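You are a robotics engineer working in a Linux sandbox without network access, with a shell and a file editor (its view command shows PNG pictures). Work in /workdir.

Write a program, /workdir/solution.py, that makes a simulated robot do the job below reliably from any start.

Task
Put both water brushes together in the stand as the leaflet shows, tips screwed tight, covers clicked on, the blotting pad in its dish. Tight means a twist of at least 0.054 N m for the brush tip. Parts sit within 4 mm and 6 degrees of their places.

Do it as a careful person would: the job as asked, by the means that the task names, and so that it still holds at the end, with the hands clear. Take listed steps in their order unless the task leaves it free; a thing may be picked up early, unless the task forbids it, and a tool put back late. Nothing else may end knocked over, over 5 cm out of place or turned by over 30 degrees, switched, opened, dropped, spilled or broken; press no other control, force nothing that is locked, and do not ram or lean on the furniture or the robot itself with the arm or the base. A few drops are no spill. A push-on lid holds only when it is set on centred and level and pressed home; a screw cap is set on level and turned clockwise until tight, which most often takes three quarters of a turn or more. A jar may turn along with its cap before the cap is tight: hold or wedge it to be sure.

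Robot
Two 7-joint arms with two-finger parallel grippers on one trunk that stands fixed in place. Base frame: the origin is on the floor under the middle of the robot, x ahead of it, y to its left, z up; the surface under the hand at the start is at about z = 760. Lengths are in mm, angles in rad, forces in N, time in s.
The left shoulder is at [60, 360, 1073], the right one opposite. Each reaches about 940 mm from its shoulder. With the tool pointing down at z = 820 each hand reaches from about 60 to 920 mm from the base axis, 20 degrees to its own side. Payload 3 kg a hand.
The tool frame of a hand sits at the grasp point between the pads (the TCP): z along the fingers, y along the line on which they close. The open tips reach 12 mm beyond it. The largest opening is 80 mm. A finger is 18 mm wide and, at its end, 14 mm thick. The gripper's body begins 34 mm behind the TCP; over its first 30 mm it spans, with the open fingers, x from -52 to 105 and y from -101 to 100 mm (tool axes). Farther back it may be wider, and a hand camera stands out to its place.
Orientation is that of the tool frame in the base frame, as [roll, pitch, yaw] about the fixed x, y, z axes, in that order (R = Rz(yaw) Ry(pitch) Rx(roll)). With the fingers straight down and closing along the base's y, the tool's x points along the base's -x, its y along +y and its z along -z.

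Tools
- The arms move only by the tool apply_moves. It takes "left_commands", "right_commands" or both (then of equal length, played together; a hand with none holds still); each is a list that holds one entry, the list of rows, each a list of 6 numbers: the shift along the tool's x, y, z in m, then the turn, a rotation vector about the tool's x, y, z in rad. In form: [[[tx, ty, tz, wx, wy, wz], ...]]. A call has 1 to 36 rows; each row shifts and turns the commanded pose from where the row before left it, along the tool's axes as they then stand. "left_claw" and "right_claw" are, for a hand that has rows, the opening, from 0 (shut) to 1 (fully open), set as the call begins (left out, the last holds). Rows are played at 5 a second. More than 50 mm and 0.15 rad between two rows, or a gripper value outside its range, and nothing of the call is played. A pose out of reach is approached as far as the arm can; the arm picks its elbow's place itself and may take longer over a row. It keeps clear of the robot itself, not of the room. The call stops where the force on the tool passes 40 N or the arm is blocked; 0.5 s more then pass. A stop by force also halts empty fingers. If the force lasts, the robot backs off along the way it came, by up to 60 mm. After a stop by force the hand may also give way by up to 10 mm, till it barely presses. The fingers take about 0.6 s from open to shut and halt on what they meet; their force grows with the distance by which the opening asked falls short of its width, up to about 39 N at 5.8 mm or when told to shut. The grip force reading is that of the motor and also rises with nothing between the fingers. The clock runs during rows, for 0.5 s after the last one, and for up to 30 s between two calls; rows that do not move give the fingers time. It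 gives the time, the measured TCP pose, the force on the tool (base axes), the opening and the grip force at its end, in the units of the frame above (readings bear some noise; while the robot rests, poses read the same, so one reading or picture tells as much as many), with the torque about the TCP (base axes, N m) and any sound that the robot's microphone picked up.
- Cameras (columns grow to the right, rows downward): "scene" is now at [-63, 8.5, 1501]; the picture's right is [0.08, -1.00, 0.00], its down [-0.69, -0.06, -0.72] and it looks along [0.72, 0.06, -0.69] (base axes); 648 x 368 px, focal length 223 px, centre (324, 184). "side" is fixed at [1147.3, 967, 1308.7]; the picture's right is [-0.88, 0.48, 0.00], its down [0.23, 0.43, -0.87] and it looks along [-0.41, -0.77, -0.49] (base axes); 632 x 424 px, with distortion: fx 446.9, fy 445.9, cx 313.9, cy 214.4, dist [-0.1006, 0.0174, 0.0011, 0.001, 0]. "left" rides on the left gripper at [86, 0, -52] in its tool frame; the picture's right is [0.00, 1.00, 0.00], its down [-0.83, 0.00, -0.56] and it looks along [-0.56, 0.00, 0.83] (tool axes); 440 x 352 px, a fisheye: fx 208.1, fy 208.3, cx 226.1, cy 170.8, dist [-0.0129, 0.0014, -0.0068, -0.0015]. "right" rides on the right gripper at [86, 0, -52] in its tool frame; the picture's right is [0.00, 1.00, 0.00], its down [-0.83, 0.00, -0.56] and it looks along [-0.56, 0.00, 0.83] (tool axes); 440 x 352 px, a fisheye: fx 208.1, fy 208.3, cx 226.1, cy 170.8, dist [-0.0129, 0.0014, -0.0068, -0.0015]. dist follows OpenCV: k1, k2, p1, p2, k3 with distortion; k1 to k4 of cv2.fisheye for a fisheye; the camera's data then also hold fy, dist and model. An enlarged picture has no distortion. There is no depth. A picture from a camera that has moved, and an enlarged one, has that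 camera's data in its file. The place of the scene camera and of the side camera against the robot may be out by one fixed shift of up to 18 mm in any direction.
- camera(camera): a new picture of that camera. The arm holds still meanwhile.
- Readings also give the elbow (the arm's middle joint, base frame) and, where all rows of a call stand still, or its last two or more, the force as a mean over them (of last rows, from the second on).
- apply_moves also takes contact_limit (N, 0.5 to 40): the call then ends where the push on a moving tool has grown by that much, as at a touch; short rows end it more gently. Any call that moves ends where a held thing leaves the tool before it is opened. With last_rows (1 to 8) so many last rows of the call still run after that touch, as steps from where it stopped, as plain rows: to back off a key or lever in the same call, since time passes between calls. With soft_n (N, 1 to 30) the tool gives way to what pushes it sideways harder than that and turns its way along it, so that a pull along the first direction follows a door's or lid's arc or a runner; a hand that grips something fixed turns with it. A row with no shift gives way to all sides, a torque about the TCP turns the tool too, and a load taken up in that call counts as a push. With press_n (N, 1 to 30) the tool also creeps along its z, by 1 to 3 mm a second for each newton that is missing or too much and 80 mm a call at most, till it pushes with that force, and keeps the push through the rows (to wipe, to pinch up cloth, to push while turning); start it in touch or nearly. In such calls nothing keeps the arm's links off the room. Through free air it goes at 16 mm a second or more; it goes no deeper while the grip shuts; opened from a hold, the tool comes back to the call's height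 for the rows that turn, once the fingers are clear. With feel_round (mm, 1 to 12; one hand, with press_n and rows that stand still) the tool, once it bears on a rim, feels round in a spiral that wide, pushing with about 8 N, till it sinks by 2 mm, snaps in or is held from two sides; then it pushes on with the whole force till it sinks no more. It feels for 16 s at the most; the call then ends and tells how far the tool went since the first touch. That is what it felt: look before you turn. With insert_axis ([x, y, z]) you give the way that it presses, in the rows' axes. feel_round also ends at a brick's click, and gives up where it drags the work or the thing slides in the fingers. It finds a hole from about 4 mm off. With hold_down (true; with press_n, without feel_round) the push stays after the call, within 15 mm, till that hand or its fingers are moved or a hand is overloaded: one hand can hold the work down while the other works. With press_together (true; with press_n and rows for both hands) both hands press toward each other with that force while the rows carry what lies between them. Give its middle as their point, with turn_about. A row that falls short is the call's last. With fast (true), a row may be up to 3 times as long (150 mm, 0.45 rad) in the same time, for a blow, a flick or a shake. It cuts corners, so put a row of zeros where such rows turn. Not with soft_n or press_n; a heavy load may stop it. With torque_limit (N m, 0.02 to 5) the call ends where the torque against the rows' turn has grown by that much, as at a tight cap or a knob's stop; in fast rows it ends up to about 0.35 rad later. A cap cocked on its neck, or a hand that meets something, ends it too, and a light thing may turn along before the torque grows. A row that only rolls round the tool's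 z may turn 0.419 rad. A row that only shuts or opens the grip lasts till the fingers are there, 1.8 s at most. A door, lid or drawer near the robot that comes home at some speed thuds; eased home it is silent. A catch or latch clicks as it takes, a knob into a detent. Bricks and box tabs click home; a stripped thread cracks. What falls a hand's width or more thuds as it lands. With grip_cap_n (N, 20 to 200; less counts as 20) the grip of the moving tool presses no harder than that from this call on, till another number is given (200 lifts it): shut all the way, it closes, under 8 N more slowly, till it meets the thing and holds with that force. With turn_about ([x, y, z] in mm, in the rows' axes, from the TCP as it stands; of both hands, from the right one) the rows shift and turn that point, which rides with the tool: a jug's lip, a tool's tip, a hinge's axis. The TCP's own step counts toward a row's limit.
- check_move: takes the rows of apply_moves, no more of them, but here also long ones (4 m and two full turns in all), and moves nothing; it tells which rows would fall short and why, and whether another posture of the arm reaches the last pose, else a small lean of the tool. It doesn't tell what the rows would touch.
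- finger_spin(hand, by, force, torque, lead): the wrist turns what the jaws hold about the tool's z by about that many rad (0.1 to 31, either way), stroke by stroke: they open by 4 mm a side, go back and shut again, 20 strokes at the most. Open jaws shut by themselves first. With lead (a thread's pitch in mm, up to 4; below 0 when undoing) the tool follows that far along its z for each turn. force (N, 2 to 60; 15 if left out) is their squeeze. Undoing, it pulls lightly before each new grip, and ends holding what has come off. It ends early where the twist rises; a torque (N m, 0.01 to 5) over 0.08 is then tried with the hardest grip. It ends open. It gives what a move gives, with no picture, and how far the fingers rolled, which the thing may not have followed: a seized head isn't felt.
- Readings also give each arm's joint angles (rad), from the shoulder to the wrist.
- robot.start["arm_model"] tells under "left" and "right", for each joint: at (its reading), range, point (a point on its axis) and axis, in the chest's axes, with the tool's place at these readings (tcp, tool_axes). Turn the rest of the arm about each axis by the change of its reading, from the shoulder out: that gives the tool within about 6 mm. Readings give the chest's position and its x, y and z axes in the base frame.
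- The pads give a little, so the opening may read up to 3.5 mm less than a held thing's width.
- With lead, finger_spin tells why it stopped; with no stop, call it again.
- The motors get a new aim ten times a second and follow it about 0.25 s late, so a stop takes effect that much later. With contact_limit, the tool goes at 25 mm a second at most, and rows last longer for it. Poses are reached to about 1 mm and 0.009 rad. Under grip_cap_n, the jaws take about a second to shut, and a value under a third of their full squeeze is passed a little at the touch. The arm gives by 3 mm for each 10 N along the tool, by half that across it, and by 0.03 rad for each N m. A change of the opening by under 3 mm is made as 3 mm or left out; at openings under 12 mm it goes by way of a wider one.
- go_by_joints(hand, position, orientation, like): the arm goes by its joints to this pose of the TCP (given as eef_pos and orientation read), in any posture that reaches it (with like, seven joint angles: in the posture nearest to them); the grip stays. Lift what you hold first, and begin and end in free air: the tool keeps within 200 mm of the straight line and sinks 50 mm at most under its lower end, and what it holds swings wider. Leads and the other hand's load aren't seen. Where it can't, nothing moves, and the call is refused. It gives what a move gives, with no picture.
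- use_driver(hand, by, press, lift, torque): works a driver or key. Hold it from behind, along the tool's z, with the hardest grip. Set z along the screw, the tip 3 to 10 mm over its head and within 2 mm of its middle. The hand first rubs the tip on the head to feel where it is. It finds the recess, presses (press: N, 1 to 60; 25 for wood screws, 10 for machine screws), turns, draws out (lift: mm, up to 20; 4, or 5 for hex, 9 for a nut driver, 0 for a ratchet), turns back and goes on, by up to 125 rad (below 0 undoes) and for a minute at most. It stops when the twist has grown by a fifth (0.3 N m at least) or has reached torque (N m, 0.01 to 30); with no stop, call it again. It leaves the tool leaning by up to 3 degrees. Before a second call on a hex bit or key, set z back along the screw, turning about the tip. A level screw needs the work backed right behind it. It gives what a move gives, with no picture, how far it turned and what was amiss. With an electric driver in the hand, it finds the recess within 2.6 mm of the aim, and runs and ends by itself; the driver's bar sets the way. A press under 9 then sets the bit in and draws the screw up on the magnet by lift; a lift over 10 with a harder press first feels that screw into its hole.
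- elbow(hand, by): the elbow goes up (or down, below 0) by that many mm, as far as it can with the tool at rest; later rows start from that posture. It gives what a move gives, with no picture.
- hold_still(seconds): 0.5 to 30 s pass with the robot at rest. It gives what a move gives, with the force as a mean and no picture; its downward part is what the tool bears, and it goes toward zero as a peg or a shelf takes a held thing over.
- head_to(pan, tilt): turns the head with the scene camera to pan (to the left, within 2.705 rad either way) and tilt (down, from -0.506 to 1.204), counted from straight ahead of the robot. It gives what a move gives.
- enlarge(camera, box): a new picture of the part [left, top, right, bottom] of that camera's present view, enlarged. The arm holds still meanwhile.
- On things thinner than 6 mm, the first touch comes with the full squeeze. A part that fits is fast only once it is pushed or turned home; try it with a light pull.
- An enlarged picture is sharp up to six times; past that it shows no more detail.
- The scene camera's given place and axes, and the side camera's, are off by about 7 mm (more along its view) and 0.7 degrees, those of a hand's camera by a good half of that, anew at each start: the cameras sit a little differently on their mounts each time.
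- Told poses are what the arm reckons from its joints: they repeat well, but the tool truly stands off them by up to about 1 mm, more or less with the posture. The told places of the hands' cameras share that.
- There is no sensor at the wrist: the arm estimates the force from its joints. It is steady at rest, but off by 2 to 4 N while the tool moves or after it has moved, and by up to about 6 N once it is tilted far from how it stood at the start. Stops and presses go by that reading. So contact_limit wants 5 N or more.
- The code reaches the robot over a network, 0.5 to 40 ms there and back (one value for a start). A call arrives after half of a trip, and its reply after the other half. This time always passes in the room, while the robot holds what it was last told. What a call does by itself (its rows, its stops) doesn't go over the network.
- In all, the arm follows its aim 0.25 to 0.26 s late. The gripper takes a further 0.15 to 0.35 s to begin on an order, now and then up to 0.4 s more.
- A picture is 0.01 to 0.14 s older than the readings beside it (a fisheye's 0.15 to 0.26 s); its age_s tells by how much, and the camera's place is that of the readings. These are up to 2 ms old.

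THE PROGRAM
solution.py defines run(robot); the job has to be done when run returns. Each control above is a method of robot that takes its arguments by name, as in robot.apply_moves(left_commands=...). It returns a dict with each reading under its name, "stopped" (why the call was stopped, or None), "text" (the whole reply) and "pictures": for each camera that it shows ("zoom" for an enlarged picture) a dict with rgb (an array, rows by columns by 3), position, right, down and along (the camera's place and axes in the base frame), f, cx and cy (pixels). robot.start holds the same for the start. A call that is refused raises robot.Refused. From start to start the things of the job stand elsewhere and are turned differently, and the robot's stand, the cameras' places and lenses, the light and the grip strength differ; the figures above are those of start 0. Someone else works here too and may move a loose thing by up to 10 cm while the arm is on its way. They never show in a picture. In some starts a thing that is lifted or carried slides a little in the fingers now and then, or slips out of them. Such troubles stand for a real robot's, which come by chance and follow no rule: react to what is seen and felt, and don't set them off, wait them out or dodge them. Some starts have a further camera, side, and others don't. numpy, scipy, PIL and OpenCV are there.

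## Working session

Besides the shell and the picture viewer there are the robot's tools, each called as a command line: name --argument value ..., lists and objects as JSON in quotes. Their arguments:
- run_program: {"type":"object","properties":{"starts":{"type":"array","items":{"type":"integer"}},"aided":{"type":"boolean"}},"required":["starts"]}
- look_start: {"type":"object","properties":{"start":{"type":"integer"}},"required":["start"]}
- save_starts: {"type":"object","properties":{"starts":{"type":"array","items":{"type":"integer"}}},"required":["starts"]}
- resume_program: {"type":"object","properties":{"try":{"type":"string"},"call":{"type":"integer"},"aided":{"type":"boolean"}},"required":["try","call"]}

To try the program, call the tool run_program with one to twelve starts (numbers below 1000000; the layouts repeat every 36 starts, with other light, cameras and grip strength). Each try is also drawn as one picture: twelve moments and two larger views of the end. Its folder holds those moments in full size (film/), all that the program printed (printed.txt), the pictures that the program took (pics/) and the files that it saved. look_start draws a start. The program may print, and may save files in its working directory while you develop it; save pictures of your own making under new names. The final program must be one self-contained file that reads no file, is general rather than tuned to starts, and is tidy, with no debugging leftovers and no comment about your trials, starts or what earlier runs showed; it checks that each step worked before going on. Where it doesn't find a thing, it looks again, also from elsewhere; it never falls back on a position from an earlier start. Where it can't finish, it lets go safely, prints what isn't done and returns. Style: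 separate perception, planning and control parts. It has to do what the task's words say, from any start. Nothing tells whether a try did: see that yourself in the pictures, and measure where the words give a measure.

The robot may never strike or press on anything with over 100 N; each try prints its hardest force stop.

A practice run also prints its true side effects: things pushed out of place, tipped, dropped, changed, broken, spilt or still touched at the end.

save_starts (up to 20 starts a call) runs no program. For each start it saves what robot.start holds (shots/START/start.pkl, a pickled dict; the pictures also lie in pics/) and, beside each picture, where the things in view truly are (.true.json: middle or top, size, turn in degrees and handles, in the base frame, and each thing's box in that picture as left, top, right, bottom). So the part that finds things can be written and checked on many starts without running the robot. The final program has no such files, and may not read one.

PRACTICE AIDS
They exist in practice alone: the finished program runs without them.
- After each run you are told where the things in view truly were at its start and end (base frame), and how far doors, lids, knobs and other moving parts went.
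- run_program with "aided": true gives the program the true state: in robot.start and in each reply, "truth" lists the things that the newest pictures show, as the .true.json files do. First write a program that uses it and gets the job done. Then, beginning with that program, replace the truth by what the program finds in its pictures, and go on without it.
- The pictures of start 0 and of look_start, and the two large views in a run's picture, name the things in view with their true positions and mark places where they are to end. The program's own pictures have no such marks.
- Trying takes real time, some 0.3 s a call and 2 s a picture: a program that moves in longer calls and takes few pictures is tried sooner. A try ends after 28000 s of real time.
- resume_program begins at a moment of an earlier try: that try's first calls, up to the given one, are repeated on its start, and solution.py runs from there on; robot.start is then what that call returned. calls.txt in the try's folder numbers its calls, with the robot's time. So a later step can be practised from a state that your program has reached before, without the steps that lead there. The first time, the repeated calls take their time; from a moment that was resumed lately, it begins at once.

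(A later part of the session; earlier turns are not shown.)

```bash
cd /workdir; wc -l dev/src/*.py; cat dev/src/a_geometry.py dev/src/b_models.py
```

```text
   173 dev/src/a_geometry.py
   255 dev/src/b_models.py
   543 dev/src/c_perception.py
   498 dev/src/d_planning.py
   151 dev/src/e_control.py
   827 dev/src/f_task.py
  2447 total
"""Puts two water brushes together in their stand and the blotting pad in its dish.

Lengths are in mm and angles in rad. A pose is a 4 x 4 matrix in the base frame unless its name
says otherwise. The parts of the file: geometry, models of the things, perception, planning,
control, and the job itself.
"""
import contextlib
import itertools
import math
from dataclasses import dataclass

import cv2
import numpy as np
from scipy.ndimage import map_coordinates
from scipy.optimize import least_squares
from scipy.sparse.csgraph import dijkstra
from scipy.spatial.transform import Rotation

# ======================================================================================
# Geometry
# ======================================================================================

X, Y, Z = np.eye(3)
DEG = math.pi / 180


def unit(vector):
    vector = np.asarray(vector, float)
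    return vector / np.linalg.norm(vector, axis=-1, keepdims=True)


def turn(vector):
    """The rotation matrix of a rotation vector."""
    return cv2.Rodrigues(np.array(vector, float))[0]


def turn_vector(rotation):
    return Rotation.from_matrix(rotation).as_rotvec()


def roll_pitch_yaw(rotation):
    yaw = math.atan2(rotation[1, 0], rotation[0, 0])
    rest = turn(-Z * yaw) @ rotation
    return [math.atan2(-rest[1, 2], rest[1, 1]), math.atan2(-rest[2, 0], rest[0, 0]), yaw]


def pose(position=(0, 0, 0), rotation=np.eye(3)):
    result = np.eye(4)
    result[:3, :3], result[:3, 3] = rotation, position
    return result


def poses(positions, rotations):
    result = np.tile(np.eye(4), (len(rotations), 1, 1))
    result[:, :3, :3], result[:, :3, 3] = rotations, positions
    return result


def turns(axis, angles):
    return Rotation.from_rotvec(np.outer(angles, axis)).as_matrix()


def combinations(*choices):
    """All combinations of some choices, as one array for each."""
    return [grid.ravel() for grid in np.meshgrid(*choices, indexing='ij')]


def inverse(frame):
    return pose(-frame[:3, 3] @ frame[:3, :3], frame[:3, :3].T)


def transform(frame, points):
    return np.asarray(points, float) @ frame[:3, :3].T + frame[:3, 3]


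def placed(frames, points):
    """Points transformed by each of many poses."""
    return points @ frames[:, :3, :3].transpose(0, 2, 1) + frames[:, None, :3, 3]


def shifted(frame, shift):
    """The pose moved along the base axes."""
    return pose(frame[:3, 3] + shift, frame[:3, :3])


def nudged(frame, step, pivot=np.zeros(3)):
    """The pose shifted by step[:3] and turned by step[3:] about a pivot, in its own axes."""
    rotation = turn(step[3:])
    return frame @ pose(step[:3] + pivot - rotation @ pivot, rotation)


def axes(z, x):
    """The rotation with this z axis whose x axis lies nearest to x."""
    z = unit(z)
    y = unit(np.cross(z, x))
    return np.column_stack([np.cross(y, z), y, z])


def level(heading):
    """The horizontal unit vector of a heading."""
    return np.array([math.cos(heading), math.sin(heading), 0.0])


def heading_of(vector):
    return math.atan2(vector[1], vector[0])


def angle_between(first, second):
    return math.acos(np.clip(unit(first) @ unit(second), -1, 1))


def difference(first, second):
    """The distance and the angle between two poses."""
    return (np.linalg.norm(first[:3, 3] - second[:3, 3]),
            np.linalg.norm(turn_vector(first[:3, :3].T @ second[:3, :3])))


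def between(first, second, share):
    rotation = first[:3, :3] @ turn(share * turn_vector(first[:3, :3].T @ second[:3, :3]))
    return pose((1 - share) * first[:3, 3] + share * second[:3, 3], rotation)


def corners(low, high):
    return np.array(list(itertools.product(*zip(low, high))), float)


def box_surface(low, high, spacing):
    """Points spread over the faces of a box."""
    ticks = [np.linspace(a, b, max(2, math.ceil((b - a) / spacing) + 1)) for a, b in zip(low, high)]
    points = np.array(list(itertools.product(*ticks)))
    return points[(np.isclose(points, low) | np.isclose(points, high)).any(axis=1)]


@dataclass
class Box:
    """A box with rounded edges, given by its middle pose and its half sizes."""
    frame: np.ndarray
    half: np.ndarray
    rounding: float = 0.0
    overhangs: bool = False

    @classmethod
    def spanning(cls, frame, low, high, rounding=0.0, overhangs=False):
        low, high = np.array(low, float), np.array(high, float)
        return cls(frame @ pose((low + high) / 2), (high - low) / 2, rounding, overhangs)

    def grown(self, margin):
        return Box(self.frame, self.half + margin, self.rounding + margin)

    def distance(self, points):
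        """The signed distances of points from the surface."""
        local = (points - self.frame[:3, 3]) @ self.frame[:3, :3]
        beyond = np.abs(local) - self.half + self.rounding
        outside = np.linalg.norm(np.maximum(beyond, 0), axis=-1)
        return outside + np.minimum(beyond.max(axis=-1), 0) - self.rounding

    def passage(self, starts, rays):
        """At which multiples of their lengths some rays enter and leave the box, its edges taken as sharp."""
        starts, rays = transform(inverse(self.frame), starts), rays @ self.frame[:3, :3]
        rays = np.where(np.abs(rays) < 1e-9, 1e-9, rays)
        first, second = (-self.half - starts) / rays, (self.half - starts) / rays
        return np.minimum(first, second).max(axis=-1), np.maximum(first, second).min(axis=-1)

    def hides(self, eye, points):
        """Which points the box hides from an eye."""
        enter, leave = self.passage(eye, points - eye)
        return (enter < leave) & (leave > 0) & (enter < 1)


class Trouble(Exception):
    """A step did not work out."""


# ======================================================================================
# Models of the things and of the hand
# ======================================================================================

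TABLE_HEIGHT = 760.0

# The stand's frame lies on its top, midway between the holes; y runs from BROAD to FINE.
STAND_TO_TABLE = 40.0
STAND_TO_BOARD = 34.0
SEAT_DEPTH = 26.0
HOLES = {'blue': 25.0, 'orange': -25.0}
HOLE_HALF = (7.1, 9.2)
DISH, DISH_HALF, DISH_RIM = -78.3, 21.4, -16.0

# Heights over a barrel's foot at which the other parts have their own foot.
TIP_SET_ON, TIP_HOME, COVER_HOME = 90.5, 86.0, 103.0
THREAD_PITCH = 1.5


@dataclass
class Shape:
    """A part as a stack of convex pieces along its z axis, with its foot at the origin."""
    name: str
    pieces: list
    bounds: list
    length: float
    round: bool = False

    @property
    def middle(self):
        return Z * self.length / 2

    @property
    def hub(self):
        """The middle of the coloured pieces."""
        heights = np.concatenate([vertices[:, 2] for vertices, material in self.pieces if material == 'colour'])
        return Z * (heights.min() + heights.max()) / 2

    def boxes(self, frame):
        return [Box.spanning(frame, (-x, -y, low), (x, y, high), rounding)
                for x, y, low, high, rounding in self.bounds]

    def vertices(self):
        return np.vstack([vertices for vertices, _ in self.pieces])


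def section(half_x, half_y, height, squareness=2.0, count=32):
    angles = np.linspace(0, 2 * math.pi, count, endpoint=False)
    ring = np.column_stack([np.cos(angles), np.sin(angles)])
    ring = np.sign(ring) * np.abs(ring) ** (2 / squareness) * (half_x, half_y)
    return np.column_stack([ring, np.full(count, height)])


def turned_piece(material, *profile):
    """A round piece from pairs of height and radius."""
    return np.vstack([section(radius, radius, height) for height, radius in profile]), material


def barrel_body(foot):
    insets = ((foot, 1.0 if foot == 0 else 0), (foot + 1.5, 0), (83.0, 0), (86.0, 1.0))
    return np.vstack([section(6.55 - inset, 8.55 - inset, height, 3.4) for height, inset in insets]), 'colour'


def pad_body():
    directions = unit([d for d in itertools.product((-1, 0, 1), repeat=3) if any(d)])
    core = corners((-18, -18, 2), (18, 18, 20))
    return np.array([corner + 2 * d for corner in core for d in directions
                     if (d * (corner - 11 * Z) >= 0).all()]), 'colour'


def tip_shape(bristle_radius):
    pieces = [turned_piece('colour', (0, 7.4), (0.8, 8.05), (17.2, 8.0), (17.9, 7.1)),
              turned_piece('colour', (17.9, 5.45), (27.5, 5.45), (31, 3.9)),
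              turned_piece('black', (31, 3.85), (43, 0.35 + 0.85 * bristle_radius)),
              turned_piece('white', (43, 0.9 * bristle_radius), (47, bristle_radius), (57, 0.2))]
    return Shape('tip', pieces, [(8, 8, 0, 18.5, 4), (5.4, 5.4, 14, 31, 4), (3.7, 3.7, 28, 57, 3)], 57.0, True)


NECK = turned_piece('grey', (86, 4.85), (93.5, 4.85), (95, 3.8))
PAD = Shape('pad', [pad_body()], [(20, 20, 0, 22, 2)], 22.0)
BARREL = Shape('barrel', [barrel_body(0), NECK], [(6.5, 8.5, 0, 86, 3), (4.8, 4.8, 82, 95, 3)], 95.0)
TIPS = {'blue': tip_shape(1.92), 'orange': tip_shape(2.9)}
COVER = Shape('cover', [turned_piece('colour', (0, 7.55), (45, 7.6), (47.2, 6.8), (48, 5.5))],
              [(7.5, 7.5, 0, 48, 4)], 48.0, True)


def standing_shape(colour, with_tip):
    """What shows of a barrel in its hole, with or without its tip."""
    body = barrel_body(SEAT_DEPTH - 1)
    if not with_tip:
        return Shape('barrel', [body, NECK], BARREL.bounds, BARREL.length)
    tip = [(vertices + Z * TIP_HOME, material) for vertices, material in TIPS[colour].pieces]
    return Shape('brush', [body, *tip], BARREL.bounds, TIP_HOME + TIPS[colour].length)


@dataclass(eq=False)
class Part:
    """A part of the job. Its pose is sure once it has been looked at closely."""
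    shape: Shape
    colour: str
    frame: np.ndarray = None
    sure: bool = False
    seated: bool = False
    fastened: bool = False

    @property
    def kind(self):
        return self.shape.name

    @property
    def name(self):
        return f'{self.colour} {self.kind}'

    @property
    def hub(self):
        return transform(self.frame, self.shape.hub)

    def extent(self, margin):
        """The corners of a box round the part."""
        vertices = self.shape.vertices()
        return transform(self.frame, corners(vertices.min(axis=0) - margin, vertices.max(axis=0) + margin))


def seat_of(part, stand):
    """The pose in which a part is let go in the stand."""
    if part.kind == 'pad':
        return stand @ pose((0, DISH, -SEAT_DEPTH))
    height = {'barrel': 0.0, 'tip': TIP_SET_ON, 'cover': COVER_HOME}[part.kind]
    return stand @ pose((0, HOLES[part.colour], height - SEAT_DEPTH))


def place_of(part, stand):
    """The pose of a seated part; a tip sinks as it is screwed tight."""
    sunk = TIP_SET_ON - TIP_HOME if part.kind == 'tip' and part.fastened else 0.0
    return shifted(seat_of(part, stand), -Z * sunk)


def symmetries(shape):
    """The moves that leave a shape as it was."""
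    count = {'pad': 4, 'barrel': 2}.get(shape.name, 30)
    turns = [pose(rotation=turn(Z * 2 * math.pi * k / count)) for k in range(count)]
    if shape is PAD:
        turns += [nudged(frame, [0, 0, 0, math.pi, 0, 0], shape.middle) for frame in turns]
    return turns


def stand_boxes(stand):
    return [Box.spanning(stand, (-36, -50, -STAND_TO_BOARD), (36, 53, 0)),
            Box.spanning(stand, (-36, -110, -STAND_TO_BOARD), (36, -50, DISH_RIM))]


def labels(stand):
    """The coloured labels before the holes, as parts that are not to be mistaken for others."""
    shape = Shape('label', [(corners((-3, -10, 0), (3, 10, 0.2)), 'colour')], [], 0.2)
    return [Part(shape, colour, stand @ pose((-15.8, middle, 0))) for colour, middle in HOLES.items()]


def stand_outline():
    """Points on the stand's edges, and the way from white to dark at each."""
    def rectangle(low, high, height, outward, sides=range(4)):
        loop = [(low[0], low[1]), (high[0], low[1]), (high[0], high[1]), (low[0], high[1])]
        for side in sides:
            start, end = (np.array([*loop[k % 4], height]) for k in (side, side + 1))
            for share in np.linspace(0.15, 0.85, 10):
                yield start + share * (end - start), outward * np.cross(unit(end - start), Z)

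    edges = [*rectangle((-36, -50), (36, 53), 0, 1), *rectangle((-36, -110), (36, -58), DISH_RIM, 1, (0, 1, 3))]
    for y in HOLES.values():
        edges += rectangle((-HOLE_HALF[0], y - HOLE_HALF[1]), (HOLE_HALF[0], y + HOLE_HALF[1]), 0, -1)
        edges += rectangle((-18.75, y - 10), (-12.8, y + 10), 0, -1)
    return tuple(np.array(column) for column in zip(*edges))


def bench_boxes(board):
    """The table, the mat with its clutter, and the board with its cradles and pegs.

    The board's frame is that of the stand where it is first seen.
    """
    table, top = -STAND_TO_TABLE, -STAND_TO_BOARD
    spans = [((-195, -1200, table - 50), (700, 900, table)),
             ((-120, -245, table), (60, 195, top)),
             ((91, -288, table), (450, 228, table + 5)),
             ((125, -700, table), (700, 700, table + 30)),
             ((300, -1200, table), (700, 900, table + 250))]
    for side in (-1, 1):
        for along in (116.5, 174.5):
            y = side * along - 25
            spans.append(((-6, y - 5.5, top), (26, y + 5.5, top + 14.5)))
        for along in (124, 180):
            y = side * along - 25
            spans.append(((-80, y - 5, top), (-70, y + 5, top + 14)))
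    spare_barrel = Box(board @ pose((134, 26, table + 12), turn(Z * 40 * DEG)), np.array([48.5, 7.5, 7.5]), 4)
    return [spare_barrel, *(Box.spanning(board, low, high) for low, high in spans)]


# The leaflet leans back over a flat foot; its frame lies at the foot's near right corner.
LEAFLET_WIDTH, LEAFLET_DEPTH, LEAFLET_SLANT = 420.0, 193.0, 306.0
LEAFLET_SHEET = pose(rotation=turn(Y * 30 * DEG))


def leaflet_boxes(corner):
    """The sheet, the space between its struts, and the foot."""
    sheet = corner @ LEAFLET_SHEET
    return [Box.spanning(sheet, (-6, -4, 0), (7, LEAFLET_WIDTH, LEAFLET_SLANT + 4), overhangs=True),
            Box.spanning(sheet, (0, 78, 0), (170, LEAFLET_WIDTH, 240), overhangs=True),
            Box.spanning(corner, (0, 0, 0), (LEAFLET_DEPTH, LEAFLET_WIDTH, 2))]


def leaflet_outline():
    """Points on the edges at the leaflet's right end, and the ways along those edges."""
    top = transform(LEAFLET_SHEET, Z * LEAFLET_SLANT)
    edges = [(Z, Z + X * LEAFLET_DEPTH), (Z + X * LEAFLET_DEPTH, Z + X * LEAFLET_DEPTH + Y * 70), (X, X + top),
             (np.zeros(3), Y * 200)]
    return (np.vstack([np.linspace(start, end, 32)[1:-1] for start, end in edges]),
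            np.repeat([unit(end - start) for start, end in edges], 30, axis=0))


def brush_boxes(stand):
    """The room that the finished brushes take, with a margin."""
    return [Box.spanning(stand, (-12, y - 13, 0), (12, y + 13, 129)) for y in HOLES.values()]


FULL_OPENING = 80.0
FINGER_REACH = 12.0
FINGER_POINTS = np.vstack([box_surface((-9, 0, -8), (9, 14, FINGER_REACH), 4.7),
                           box_surface((-9, 0, FINGER_REACH - 2.5), (9, 14, FINGER_REACH), 2.6),
                           [(x, y + spread, z) for z, spread in ((-15, 3), (-22, 8), (-29, 14), (-34, 17))
                            for x in (-11, 0, 11) for y in (3, 15)]])


def finger_points(opening):
    """Points on both fingers, in the tool frame."""
    finger = FINGER_POINTS + Y * opening / 2
    return np.vstack([finger, finger * (1, -1, 1)])


HAND_POINTS = np.vstack([box_surface((-24, -101, -44), (24, 101, -34), 13),
                         box_surface((-32, -104, -100), (32, 104, -44), 22),
                         box_surface((-52, -18, -76), (-28, 18, -37), 14),
                         box_surface((70, -18, -76), (106, 18, -41), 12),
                         box_surface((32, -8, -80), (70, 8, -56), 14)])
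HAND_CORNERS = np.array([(0, 0, FINGER_REACH), (0, -104, -40), (0, 104, -40), (106, 0, -45)])


def hand_boxes(tool, opening):
    """What the hand hides from its own camera."""
    boxes = [Box.spanning(tool, (-30, -101, -100), (26, 101, -37))]
    for side in (-1, 1):
        finger = tool @ pose(Y * side * opening / 2, turn(Z * math.pi * (side < 0)))
        link = finger @ pose((0, 9, -6), turn(X * 33 * DEG))
        boxes += [Box.spanning(finger, (-9.5, 0.3, -10), (9.5, 14.5, FINGER_REACH + 0.5)),
                  Box.spanning(link, (-12, -9, -40), (12, 7, 0))]
    return boxes
```

```bash
cd /workdir; cat dev/src/d_planning.py
```

```text
# ======================================================================================
# Planning
# ======================================================================================

class Chain:
    """The kinematics of one arm, for many postures at once."""

    JOINT_MARGIN = 0.08
    LEAST_ELBOW_BEND = 0.6

    def __init__(self, model, chest, plate_side):
        """The forearm ends in a plate beside the wrist; plate_side is its sign along the sixth axis."""
        self.plate_side = plate_side
        self.reference, self.limits = np.array(model['at']), np.array(model['range'])
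        self.points = transform(chest, model['point'])
        self.axes = unit(model['axis']) @ chest[:3, :3].T
        tool_axes = Rotation.from_matrix(np.array(model['tool_axes']).T).as_matrix()
        self.tool = chest @ pose(model['tcp'], tool_axes)
        self.cross = np.array([np.cross(np.eye(3), axis) for axis in self.axes])
        self.shoulder = self.points[0]

    def forward(self, joints):
        """The tool poses, and a point on and the axis of each joint."""
        change = np.atleast_2d(joints) - self.reference
        count = len(change)
        rotation, shift = np.tile(np.eye(3), (count, 1, 1)), np.zeros((count, 3))
        points, directions = np.empty((count, 7, 3)), np.empty((count, 7, 3))
        sine, versine = np.sin(change)[..., None, None], 1 - np.cos(change)[..., None, None]
        for k, cross in enumerate(self.cross):
            points[:, k], directions[:, k] = rotation @ self.points[k] + shift, rotation @ self.axes[k]
            rotation = rotation @ (np.eye(3) + sine[:, k] * cross + versine[:, k] * (cross @ cross))
            shift = points[:, k] - rotation @ self.points[k]
        link = np.tile(np.eye(4), (count, 1, 1))
        link[:, :3, :3], link[:, :3, 3] = rotation, shift
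        return link @ self.tool, points, directions

    def solve(self, goal, seeds, steps=40):
        """Postures for a tool pose, one from each seed, and which of them reach it."""
        low, high = self.limits[:, 0] + self.JOINT_MARGIN, self.limits[:, 1] - self.JOINT_MARGIN
        low[3] = self.LEAST_ELBOW_BEND
        joints = np.clip(np.atleast_2d(seeds), low, high)
        for _ in range(steps):
            tool, points, directions = self.forward(joints)
            error = np.hstack([(goal[:3, 3] - tool[:, :3, 3]) / 300,
                               turn_vector(goal[:3, :3] @ tool[:, :3, :3].transpose(0, 2, 1))])
            size = np.linalg.norm(error, axis=1)
            if size.max() < 1e-3:
                break
            columns = np.concatenate([np.cross(directions, tool[:, None, :3, 3] - points) / 300, directions], axis=2)
            damping = (1e-4 + 0.02 * size ** 2)[:, None, None] * np.eye(6)
            for _ in range(2):
                normal = columns.transpose(0, 2, 1) @ columns + damping
                step = (columns @ np.linalg.solve(normal, error[..., None]))[..., 0]
                columns[((joints <= low) & (step < 0)) | ((joints >= high) & (step > 0))] = 0
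            step *= 0.5 / np.maximum(0.5, np.abs(step).max(axis=1, keepdims=True))
            joints = np.clip(joints + step, low, high)
        return joints, size < 2e-3

    def may_reach(self, tools):
        """A quick test that rules out tool poses which are too far away."""
        return np.linalg.norm(tools[..., :3, 3] - 207 * tools[..., :3, 2] - self.shoulder, axis=-1) < 812

    def strain(self, joints):
        """How awkward postures are: near the joints' ends, stretched, or with the elbow low."""
        room = np.minimum(joints - self.limits[:, 0], self.limits[:, 1] - joints)
        elbow = self.forward(joints)[1][:, 3]
        return (12 * np.maximum(0, 0.45 - room) ** 2 / 0.45).sum(axis=1) + \
            4 * np.maximum(0, 0.8 - joints[:, 3]) + np.maximum(0, 1200 - elbow[:, 2]) / 70

    def spheres(self, joints):
        """Balls round the links of one posture: their middles and radii."""
        tool, points, directions = (values[0] for values in self.forward(joints))
        elbow, wrist = points[3], points[5]
        forearm, plate = directions[4] * np.sign(directions[4] @ (elbow - wrist)), directions[5] * self.plate_side
        balls = [(self.shoulder + share * (elbow - self.shoulder), 75) for share in (0.5, 1)]
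        balls += [(wrist + forearm * along + plate * aside, radius) for along, aside, radius in
                  ((310, 0, 70), (255, 0, 66), (200, 15, 66), (140, 55, 56), (75, 78, 52), (0, 72, 58), (0, 0, 60))]
        balls += [(transform(tool, (0, 0, depth)), 52) for depth in (-135, -175, -215, -250)]
        balls += [(transform(tool, (0, side, -133)), 28) for side in (-66, 66)]
        middles, radii = zip(*balls)
        return np.array(middles), np.array(radii)


class Planner:
    """Finds postures and ways for one arm among boxes."""

    HAND_MARGIN = 3.0
    JOINT_WEIGHTS = np.array([1, 1, 1, 0.8, 0.5, 0.5, 0.25])

    def __init__(self, chain):
        self.chain = chain
        self.rest = np.array([-0.45, -0.35, 0.0, 2.2, 0.0, 1.0, -0.8])
        self.ready = np.array([0.35, -0.1, 0.0, 2.05, 0.0, 1.15, -0.8])
        random = np.random.default_rng(0)
        spread = np.array([0.4, 0.3, 0.7, 0.4, 1.5, 0.8, 1.7])
        self.seeds = np.array([0.5, 0.5, 0.0, 1.6, 0.0, 1.1, -0.8]) + spread * random.uniform(-1.3, 1.3, (22, 7))

    @staticmethod
    def gap(points, boxes, radii=0.0):
        """The least distance from points, or from balls round them, to boxes."""
        middle = points.mean(axis=0)
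        extent = np.linalg.norm(points - middle, axis=1).max() + np.max(radii)
        near = [box for box in boxes if box.distance(middle) < extent + 40]
        return min([40.0] + [(box.distance(points) - radii).min() for box in near])

    def hand_gap(self, tool, opening, boxes):
        return min(self.gap(transform(tool, finger_points(opening)), boxes),
                   self.gap(transform(tool, HAND_POINTS), boxes) - self.HAND_MARGIN)

    def arm_gap(self, joints, boxes):
        middles, radii = self.chain.spheres(joints)
        return self.gap(middles, boxes, radii)

    def postures(self, goal, boxes, current):
        """The clear postures for a tool pose, best first, each with its cost."""
        if not self.chain.may_reach(goal):
            return []
        joints, reached = self.chain.solve(goal, np.vstack([current, self.seeds]))
        joints = joints[reached]
        if not len(joints):
            return []
        costs = self.chain.strain(joints) + 0.5 * np.abs(joints - current) @ self.JOINT_WEIGHTS
        found = []
        for k in np.argsort(costs):
            if len(found) < 5 and all(np.abs(joints[k] - other).max() > 0.25 for _, other in found):
                gap = self.arm_gap(joints[k], boxes)
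                if gap > 0:
                    found.append((costs[k] + max(0, 25 - gap) / 15, joints[k]))
        return sorted(found, key=lambda entry: entry[0])

    def follow(self, joints, goals, boxes):
        """The posture after straight moves through poses, or None if the arm cannot make them."""
        for goal in goals:
            start = self.chain.forward(joints)[0][0]
            distance, angle = difference(start, goal)
            count = max(1, math.ceil(max(distance / 45, angle / 0.3)))
            for k in range(1, count + 1):
                (following,), (reached,) = self.chain.solve(between(start, goal, k / count), joints, 15)
                if not reached or np.abs(following - joints).max() > 0.7 or self.arm_gap(following, boxes) < 0:
                    return None
                joints = following
        return joints

    def entry(self, stations, boxes, current):
        """The postures at the first of some poses from which straight moves lead through the rest."""
        return [(cost + self.chain.strain(last[None])[0], joints)
                for cost, joints in self.postures(stations[0], boxes, current)[:3]
                if (last := self.follow(joints, stations[1:], boxes)) is not None]

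    def posture_gap(self, joints, tool, opening, load, boxes):
        carried = 40.0 if load is None else self.gap(transform(tool, load), boxes)
        return min(self.hand_gap(tool, opening, boxes), self.arm_gap(joints, boxes), carried)

    def swing_is_clear(self, start, end, opening, load, boxes):
        """Whether an even move of all joints stays clear of the boxes."""
        travel = np.abs(end - start).max()
        shares = np.linspace(0, 1, 6 + int(travel * 9))
        path = start + shares[:, None] * (end - start)
        tools = self.chain.forward(path)[0]

        def gap(k):
            return self.posture_gap(path[k], tools[k], opening, load, boxes)

        margins = np.minimum(min(0, gap(0)) + 60 * travel * shares, min(0, gap(-1)) + 60 * travel * (1 - shares))
        return all(gap(k) >= min(20, margins[k]) for k in range(1, len(shares) - 1))

    def steps(self, stops):
        """Postures along a route, so close together near the bench that the arm has to keep to it."""
        for start, end in zip(stops, stops[1:]):
            path = np.linspace(start, end, 61)
            hands = np.array([transform(tool, HAND_CORNERS) for tool in self.chain.forward(path)[0]])
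            stride = np.interp(hands[1:, :, 2].min(axis=1) - TABLE_HEIGHT, (200, 330), (1.0, 2.2))
            shifts = np.linalg.norm(np.diff(hands, axis=0), axis=2).max(axis=1)
            progress = np.cumsum([0, *(np.maximum(shifts / 130, np.abs(end - start).max() / 60 / 0.36) / stride)])
            marks = np.linspace(0, progress[-1], max(1, math.ceil(progress[-1])) + 1)[1:-1]
            yield from (start + share * (end - start) for share in np.interp(marks, progress, np.linspace(0, 1, 61)))
            yield end

    def vias(self, start, end, opening, load, boxes):
        """Free postures near the ends of a route and in between."""
        middles = [(start + end) / 2, self.ready, (start + self.ready) / 2, (end + self.ready) / 2]
        for joints, heights in [(start, (70, 150, 260)), (end, (70, 150, 260))] + [(one, (0, 90, 180)) for one in middles]:
            tool = self.chain.forward(joints)[0][0]
            inward = unit((self.chain.shoulder - tool[:3, 3]) * (1, 1, 0))
            for height in heights:
                goal = shifted(tool, (Z + 0.2 * inward) * height)
                (via,), (reached,) = self.chain.solve(goal, joints)
                if reached and self.posture_gap(via, goal, opening, load, boxes) > 12:
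                    yield via

    def route(self, start, end, opening, load, boxes, direct=True):
        """The postures to swing through from start to end, or None; unless direct, by way of another."""
        if direct and self.swing_is_clear(start, end, opening, load, boxes):
            return [end]
        stops = np.array([start, end, *self.vias(start, end, opening, load, boxes)])
        lengths = np.abs(stops[:, None] - stops) @ self.JOINT_WEIGHTS + 0.8
        lengths[0, 1] = lengths[1, 0] = np.inf
        clear = set()
        while True:
            totals, following = dijkstra(lengths, indices=1, return_predecessors=True)
            if np.isinf(totals[0]):
                return None
            way = [0]
            while way[-1] != 1:
                way.append(following[way[-1]])
            for first, second in zip(way, way[1:]):
                if (first, second) not in clear and not self.swing_is_clear(stops[first], stops[second], opening, load, boxes):
                    lengths[first, second] = lengths[second, first] = np.inf
                    break
                clear.add((first, second))
            else:
                return list(stops[way[1:]])


def viewing_poses(mount, target, direction, distance):
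    """Tool poses from which the hand's camera sees a target along a direction, clear of the fingers."""
    ray = unit((0, -math.tan(12 * DEG), 1))
    in_camera = axes(ray, X)
    for roll in np.arange(0, 360, 30) * DEG:
        rotation = axes(direction, X + 0.01 * Y) @ turn(Z * roll) @ in_camera.T
        yield pose(target - unit(direction) * distance, rotation) @ inverse(mount)


class Relief:
    """The heights of the tops of boxes round a place, for something that comes straight down."""

    def __init__(self, boxes, middle, reach, step, margin):
        self.low, self.step = middle[:2] - reach, step
        ground = plane_grid(np.eye(4), self.low, self.low + 2 * reach, step)
        heights = np.zeros(ground.shape[:2], np.float32)
        for box in boxes:
            cells = (transform(box.frame, corners(-box.half, box.half))[:, :2] - self.low) / step
            window = tuple(slice(max(0, int(low)), max(0, int(high) + 2))
                           for low, high in zip(cells.min(axis=0), cells.max(axis=0)))
            enter, leave = box.passage(ground[window], Z)
            heights[window] = np.maximum(heights[window], np.where(enter < leave, leave, 0))
        self.heights = cv2.dilate(heights, cv2.getStructuringElement(cv2.MORPH_ELLIPSE, (2 * round(margin / step) + 1,) * 2))

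    def clearance(self, tools, points):
        """For each tool pose, the least height over the relief of points in the tool's frame."""
        points = placed(tools, points)
        cells = np.clip((points[..., :2] - self.low) / self.step + 0.5, 0, len(self.heights) - 1).astype(int)
        return (points[..., 2] - self.heights[cells[..., 0], cells[..., 1]]).min(axis=1)


@dataclass
class Grasp:
    """A way to take a part: its pose in the tool frame, and the openings before and on it.

    The bite is how far the fingers reach past the line on which they bear.
    """
    offset: np.ndarray
    opening: float
    width: float
    bite: float
    cost: float


@dataclass
class Candidates:
    """Many grasps at once. Those of one family differ only in depth and opening."""
    tools: np.ndarray
    openings: np.ndarray
    widths: np.ndarray
    bites: np.ndarray
    costs: np.ndarray
    families: np.ndarray

    def __getitem__(self, chosen):
        return Candidates(*(column[chosen] for column in vars(self).values()))

    def __add__(self, other):
        other.families += self.families.max() + 1
        return Candidates(*map(np.concatenate, zip(vars(self).values(), vars(other).values())))


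def upright_frame(part):
    """A rod's pose, turned about its axis so that x points up; for a barrel, as nearly as its sides allow."""
    frame = part.frame
    if part.shape.round:
        return pose(frame[:3, 3], axes(frame[:3, 2], Z))
    return max((frame @ pose(rotation=turn(Z * k * math.pi / 2)) for k in range(4)), key=lambda turned: turned[2, 0])


SURE_BITE, LEAST_BITE = 2.4, 0.5


def shallowness(bites):
    return np.maximum(0, 6.5 - bites) ** 2 / 5 + 4 * np.maximum(0, SURE_BITE - bites)


@dataclass
class Grip:
    """A stretch of a rod that the fingers may take: its width, its ends, and the places on it to aim at."""
    width: float
    first: float
    last: float
    stations: tuple


SEATING_GRIPS = {'barrel': Grip(17, 10, 80, (50, 44, 56)), 'tip': Grip(16, 2, 16, (10, 8, 13)),
                 'cover': Grip(15, 2, 44, (26, 31, 21, 36))}
SHIFTING_GRIPS = {'barrel': Grip(17, 10, 80, (44, 34, 54)), 'tip': Grip(16, 2, 16, (10, 5, 15, 0, 19, 22, -3)),
                  'cover': Grip(15, 2, 44, (24, 15, 33, 6, 42))}


def rod_grasps(part, for_seating):
    """Grasps across a lying rod.

    For seating, the camera is on the side of the rod's top and the hand leans that way, so that it
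    points a little down when the rod stands. Any other grasp will do to shift the rod.
    """
    frame, grip = upright_frame(part), (SEATING_GRIPS if for_seating else SHIFTING_GRIPS)[part.kind]
    width = 13 if part.shape is BARREL and abs(frame[:3, 0] @ part.frame[:3, 0]) < 0.5 else grip.width
    if for_seating:
        rolls = (0, -8, 8) if part.shape.round else (0,)
        choices = (14, 7, 21, 0, 28, -7), rolls, (0, -18, 18), (0,), grip.stations, (10, 8, 6.5, 5, 3.7, 2.5), (5, 2.5)
    else:
        choices = (range(-42, 43, 7), (0, -6, 6, -13, 13, -21, 21), (0, -16, 16, -32, 32), (0, 180), grip.stations,
                   (8, 5, 3.3, 2.2, 1.4, 0.8), (5, 2))
    lean, roll, skew, flip, station, reach, room = combinations(*choices)
    rotations = turns(X, skew * DEG) @ turns(Z, roll * DEG) @ turns(Y, -lean * DEG) @ axes(-X, Z) @ turns(Z, flip * DEG)
    depth = FINGER_REACH - reach + np.maximum(0, 6.5 - reach) * 1.5 * np.tan(np.abs(lean) * DEG)
    places = np.outer(station, Z) - rotations[:, :, 2] * depth[:, None]
    bites = np.full(len(places), -np.inf)
    for height in np.linspace(grip.first, grip.last, 15):
        x, _, z = ((Z * height - places)[:, None] @ rotations)[:, 0].T
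        bites = np.maximum(bites, np.minimum(9 - np.abs(x), FINGER_REACH - z))
    if for_seating:
        bites = np.minimum(bites, FINGER_REACH - depth)
    openings = width / np.cos(skew * DEG) + 18 * np.abs(np.tan(skew * DEG)) + 2 * room
    costs = (np.abs(lean - 12 * for_seating) / 12 + np.abs(roll) / 8 + np.abs(skew) / 9
             + np.abs(station - grip.stations[0]) / 8 + (5 - room) / 2.5 + shallowness(bites) - reach / 100)
    families = np.arange(len(costs)) // (len(choices[-1]) * len(choices[-2]))
    found = Candidates(frame @ poses(places, rotations), openings, np.full(len(costs), width), bites, costs, families)
    return found[bites >= (SURE_BITE if for_seating else LEAST_BITE)]


def end_grasps(part):
    """Grasps of a lying cover by its two ends, to shift it."""
    lean, flip, aside, depth = combinations(range(-42, 43, 7), (-90, 90), (0, -4, 4, -8, 8), (4, 6, 8, 10, 12))
    rotations = turns(Z, lean * DEG) @ axes(-X, Z) @ turns(Z, flip * DEG)
    places = part.shape.middle + np.outer(aside, Y) - rotations[:, :, 2] * depth[:, None]
    costs = 1 + np.abs(lean) / 15 + np.abs(aside) / 3 + depth / 2
    widths = np.full(len(costs), part.shape.length)
    return Candidates(upright_frame(part) @ poses(places, rotations), widths + 8, widths, FINGER_REACH + 3 - depth,
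                      costs, np.arange(len(costs)) // 5)


def pad_grasps(part):
    """Grasps of the pad by two sides that leave the fingers above the dish's rim."""
    twins = np.array(symmetries(PAD))
    twin, lean, room = combinations(range(len(twins)), (0, -12, 12, -25, 25, -45, 45), (7, 3))
    rotations = turns(Y, lean * DEG) @ axes(-Z, X)
    lowest = FINGER_REACH * np.cos(lean * DEG) + 9 * np.abs(np.sin(lean * DEG))
    places = np.outer(12.5 + lowest, Z) - np.outer(rotations[:, 0, 2] * 6, X)
    widths = np.full(len(twin), 40.0)
    return Candidates(part.frame @ twins[twin] @ poses(places, rotations), widths + 2 * room, widths, widths / 4,
                      np.abs(lean) / 12 + (7 - room) / 3, np.arange(len(twin)) // 2)


def candidate_grasps(part, for_seating):
    """The grasps of a part from above, best first."""
    found = pad_grasps(part) if part.shape is PAD else rod_grasps(part, for_seating)
    if part.shape is COVER and not for_seating:
        found = found + end_grasps(part)
    found = found[found.tools[:, 2, 2] < -0.6]
    return found[np.argsort(found.costs, kind='stable')]


def clear_grasps(part, boxes, for_seating, chains):
    """The grasps of a part within some arms' reach in which the hand touches nothing else, about best first."""
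    low = [box for box in boxes if not box.overhangs]
    under_fingers, under_hand = Relief(low, part.hub, 90, 0.5, 1.0), Relief(low, part.hub, 180, 2.0, 4.0)
    candidates = candidate_grasps(part, for_seating)
    candidates = candidates[np.any([chain.may_reach(candidates.tools) for chain in chains], axis=0)]
    ends = corners((-9, 0, FINGER_REACH), (9, 14, FINGER_REACH))[::2]
    seen = set()
    for first in range(0, len(candidates.costs), 3000):
        batch = candidates[first:first + 3000]
        for points, share in itertools.product((ends, FINGER_POINTS), (1, 0.5, 0)):
            opening = share * batch.openings + (1 - share) * batch.widths
            clear = [under_fingers.clearance(batch.tools, (points + opening[:, None, None] * Y / 2) * (1, side, 1)) > 0.3
                     for side in (-1, 1)]
            batch = batch[np.all(clear, axis=0)]
        hand_gaps = under_hand.clearance(batch.tools, HAND_POINTS)
        for box in boxes:
            if box.overhangs and box.distance(part.hub) < 220:
                hand_gaps = np.minimum(hand_gaps, box.distance(placed(batch.tools, HAND_POINTS)).min(axis=1))
        batch.costs += np.maximum(0, 12 - hand_gaps) / 4
        for k in np.argsort(batch.costs):
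            if hand_gaps[k] > Planner.HAND_MARGIN and batch.families[k] not in seen:
                seen.add(batch.families[k])
                yield Grasp(inverse(batch.tools[k]) @ part.frame, batch.openings[k], batch.widths[k], batch.bites[k],
                            batch.costs[k])


HOVER = 45.0


def way_in(planner, tool, grasp, part, boxes):
    """The shifts from a grasp's pose by which the hand comes to it, or None.

    It comes straight down, or else from the right where something hangs over the place.
    """
    load = transform(grasp.offset, part.shape.vertices()[::3])

    def clear(way, among):
        path = np.vstack([np.linspace(start, end, 2 + int(np.linalg.norm(end - start) / 10))
                          for start, end in zip(way, way[1:])])
        return all(planner.hand_gap(shifted(tool, shift), grasp.opening, among) > 0
                   and planner.gap(transform(shifted(tool, shift), load), among) > 2 for shift in path)

    roofs = [box for box in boxes if box.overhangs]
    if clear([Z * 10, Z * (HOVER + 60)], roofs):
        return [Z * HOVER]
    for lift, aside in itertools.product((24, 34), (60, 90, 120, 150)):
        way = [Z * (HOVER + 10) - Y * aside, Z * lift - Y * aside, Z * lift]
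        if clear([Z * 10, way[-1]], roofs) and clear([way[0] + Z * 80, *way], boxes):
            return way
    return None


def centred(offset, shape, width):
    """A part's pose in the tool frame once the fingers have squared it up between them."""
    axis = offset[:3, 2]
    if shape is PAD or width == shape.length:
        normal = max((sign * column for column in offset[:3, :3].T for sign in (-1, 1)), key=lambda v: v[1])
        pivot, correction = transform(offset, shape.middle), np.cross(normal, Y)
    else:
        pivot = offset[:3, 3] - axis * (axis @ offset[:3, 3])
        correction = np.cross(axis, unit(axis * (1, 0, 1)))
    angle = math.asin(min(1.0, np.linalg.norm(correction)))
    squared = nudged(np.eye(4), [0, -pivot[1], 0, *(correction / np.sinc(angle / math.pi))], pivot) @ offset
    if shape is BARREL:
        roll = math.remainder(math.atan2(squared[1, 1], squared[1, 0]), math.pi / 2)
        squared = squared @ pose(rotation=turn(Z * roll))
    return squared


def nearest_twin(frame, reference, shape):
    """Of the poses that look the same as a pose, the one nearest to a reference."""
    if shape.round:
        return pose(frame[:3, 3], axes(frame[:3, 2], reference[:3, 0]))
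    return min((frame @ symmetry for symmetry in symmetries(shape)), key=lambda twin: difference(twin, reference)[1])


# How far above its seat a part first meets something.
ENTRY = {'pad': 10.0, 'barrel': SEAT_DEPTH, 'tip': 4.5, 'cover': 40.0}


def seating_stations(tool, part):
    """Tool poses for a look at the seat, for the way on from there, for a look at the part, and for the seat."""
    above = shifted(tool, Z * (ENTRY[part.kind] + 22))
    if part.shape is PAD:
        away, rise = -30 * unit(tool[:3, 0] * (1, 1, 0)), 16
    else:
        back = -unit(tool[:3, 2] * (1, 1, 0))
        away = 90 * back + 36 * np.sign(HOLES[part.colour]) * np.cross(back, Z)
        rise = -32 if part.shape is COVER else 16
    return [shifted(above, away + Z * rise), shifted(above, away + Z * max(rise, 0)), above, tool]


def seatings(planner, part, offset, width, stand, boxes, current, spare=0.0):
    """The ways to bring a held part into its seat, best first: cost, symmetry and first posture."""
    options = []
    for symmetry in symmetries(part.shape):
        tool = seat_of(part, stand) @ symmetry @ inverse(offset)
        astray = 0 if part.shape is PAD else angle_between(tool[:3, 2] * (1, 1, 0), stand[:3, 0])
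        if astray < 100 * DEG and tool[2, 2] < 0.2:
            gap = planner.hand_gap(tool, width + 10, boxes)
            if gap > spare:
                options.append((3 * astray + max(0, 4 - gap) / 3, symmetry, tool))
    found = []
    for cost, symmetry, tool in sorted(options, key=lambda option: option[0])[:4]:
        found += [(cost + effort, symmetry, joints)
                  for effort, joints in planner.entry(seating_stations(tool, part), boxes, current)]
    return sorted(found, key=lambda option: option[0])


def resting_places(part, board, boxes):
    """Free poses on the board before the stand in which to lay a part, best first."""
    laid = Part(part.shape, part.colour, lying(part.shape, np.zeros(3), 0))
    usual = inverse(candidate_grasps(laid, True).tools[0]) @ laid.frame
    tall = [box for box in boxes if box.frame[2, 3] > board[2, 3] - STAND_TO_BOARD]
    places = []
    for x, y, heading in itertools.product((-88, -72, -102), range(-135, 90, 15), range(0, 360, 30)):
        frame = board @ lying(part.shape, np.array([x, y, -STAND_TO_BOARD]), heading * DEG)
        vertices = transform(frame, part.shape.vertices()[::4])
        gap = Planner.gap(vertices, tall)
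        if gap > 8 and transform(inverse(board), vertices)[:, 0].min() > -124:
            away = abs(math.remainder(heading * DEG - math.pi, 2 * math.pi))
            tool = frame @ inverse(usual)
            cramped = Planner.gap(transform(tool, HAND_POINTS), tall) < 8
            places.append((1.5 * away + max(0, 30 - gap) / 6 + abs(frame[1, 3]) / 80 + abs(x + 88) / 30 + 10 * cramped, frame))
    return [frame for _, frame in sorted(places, key=lambda place: place[0])]
```

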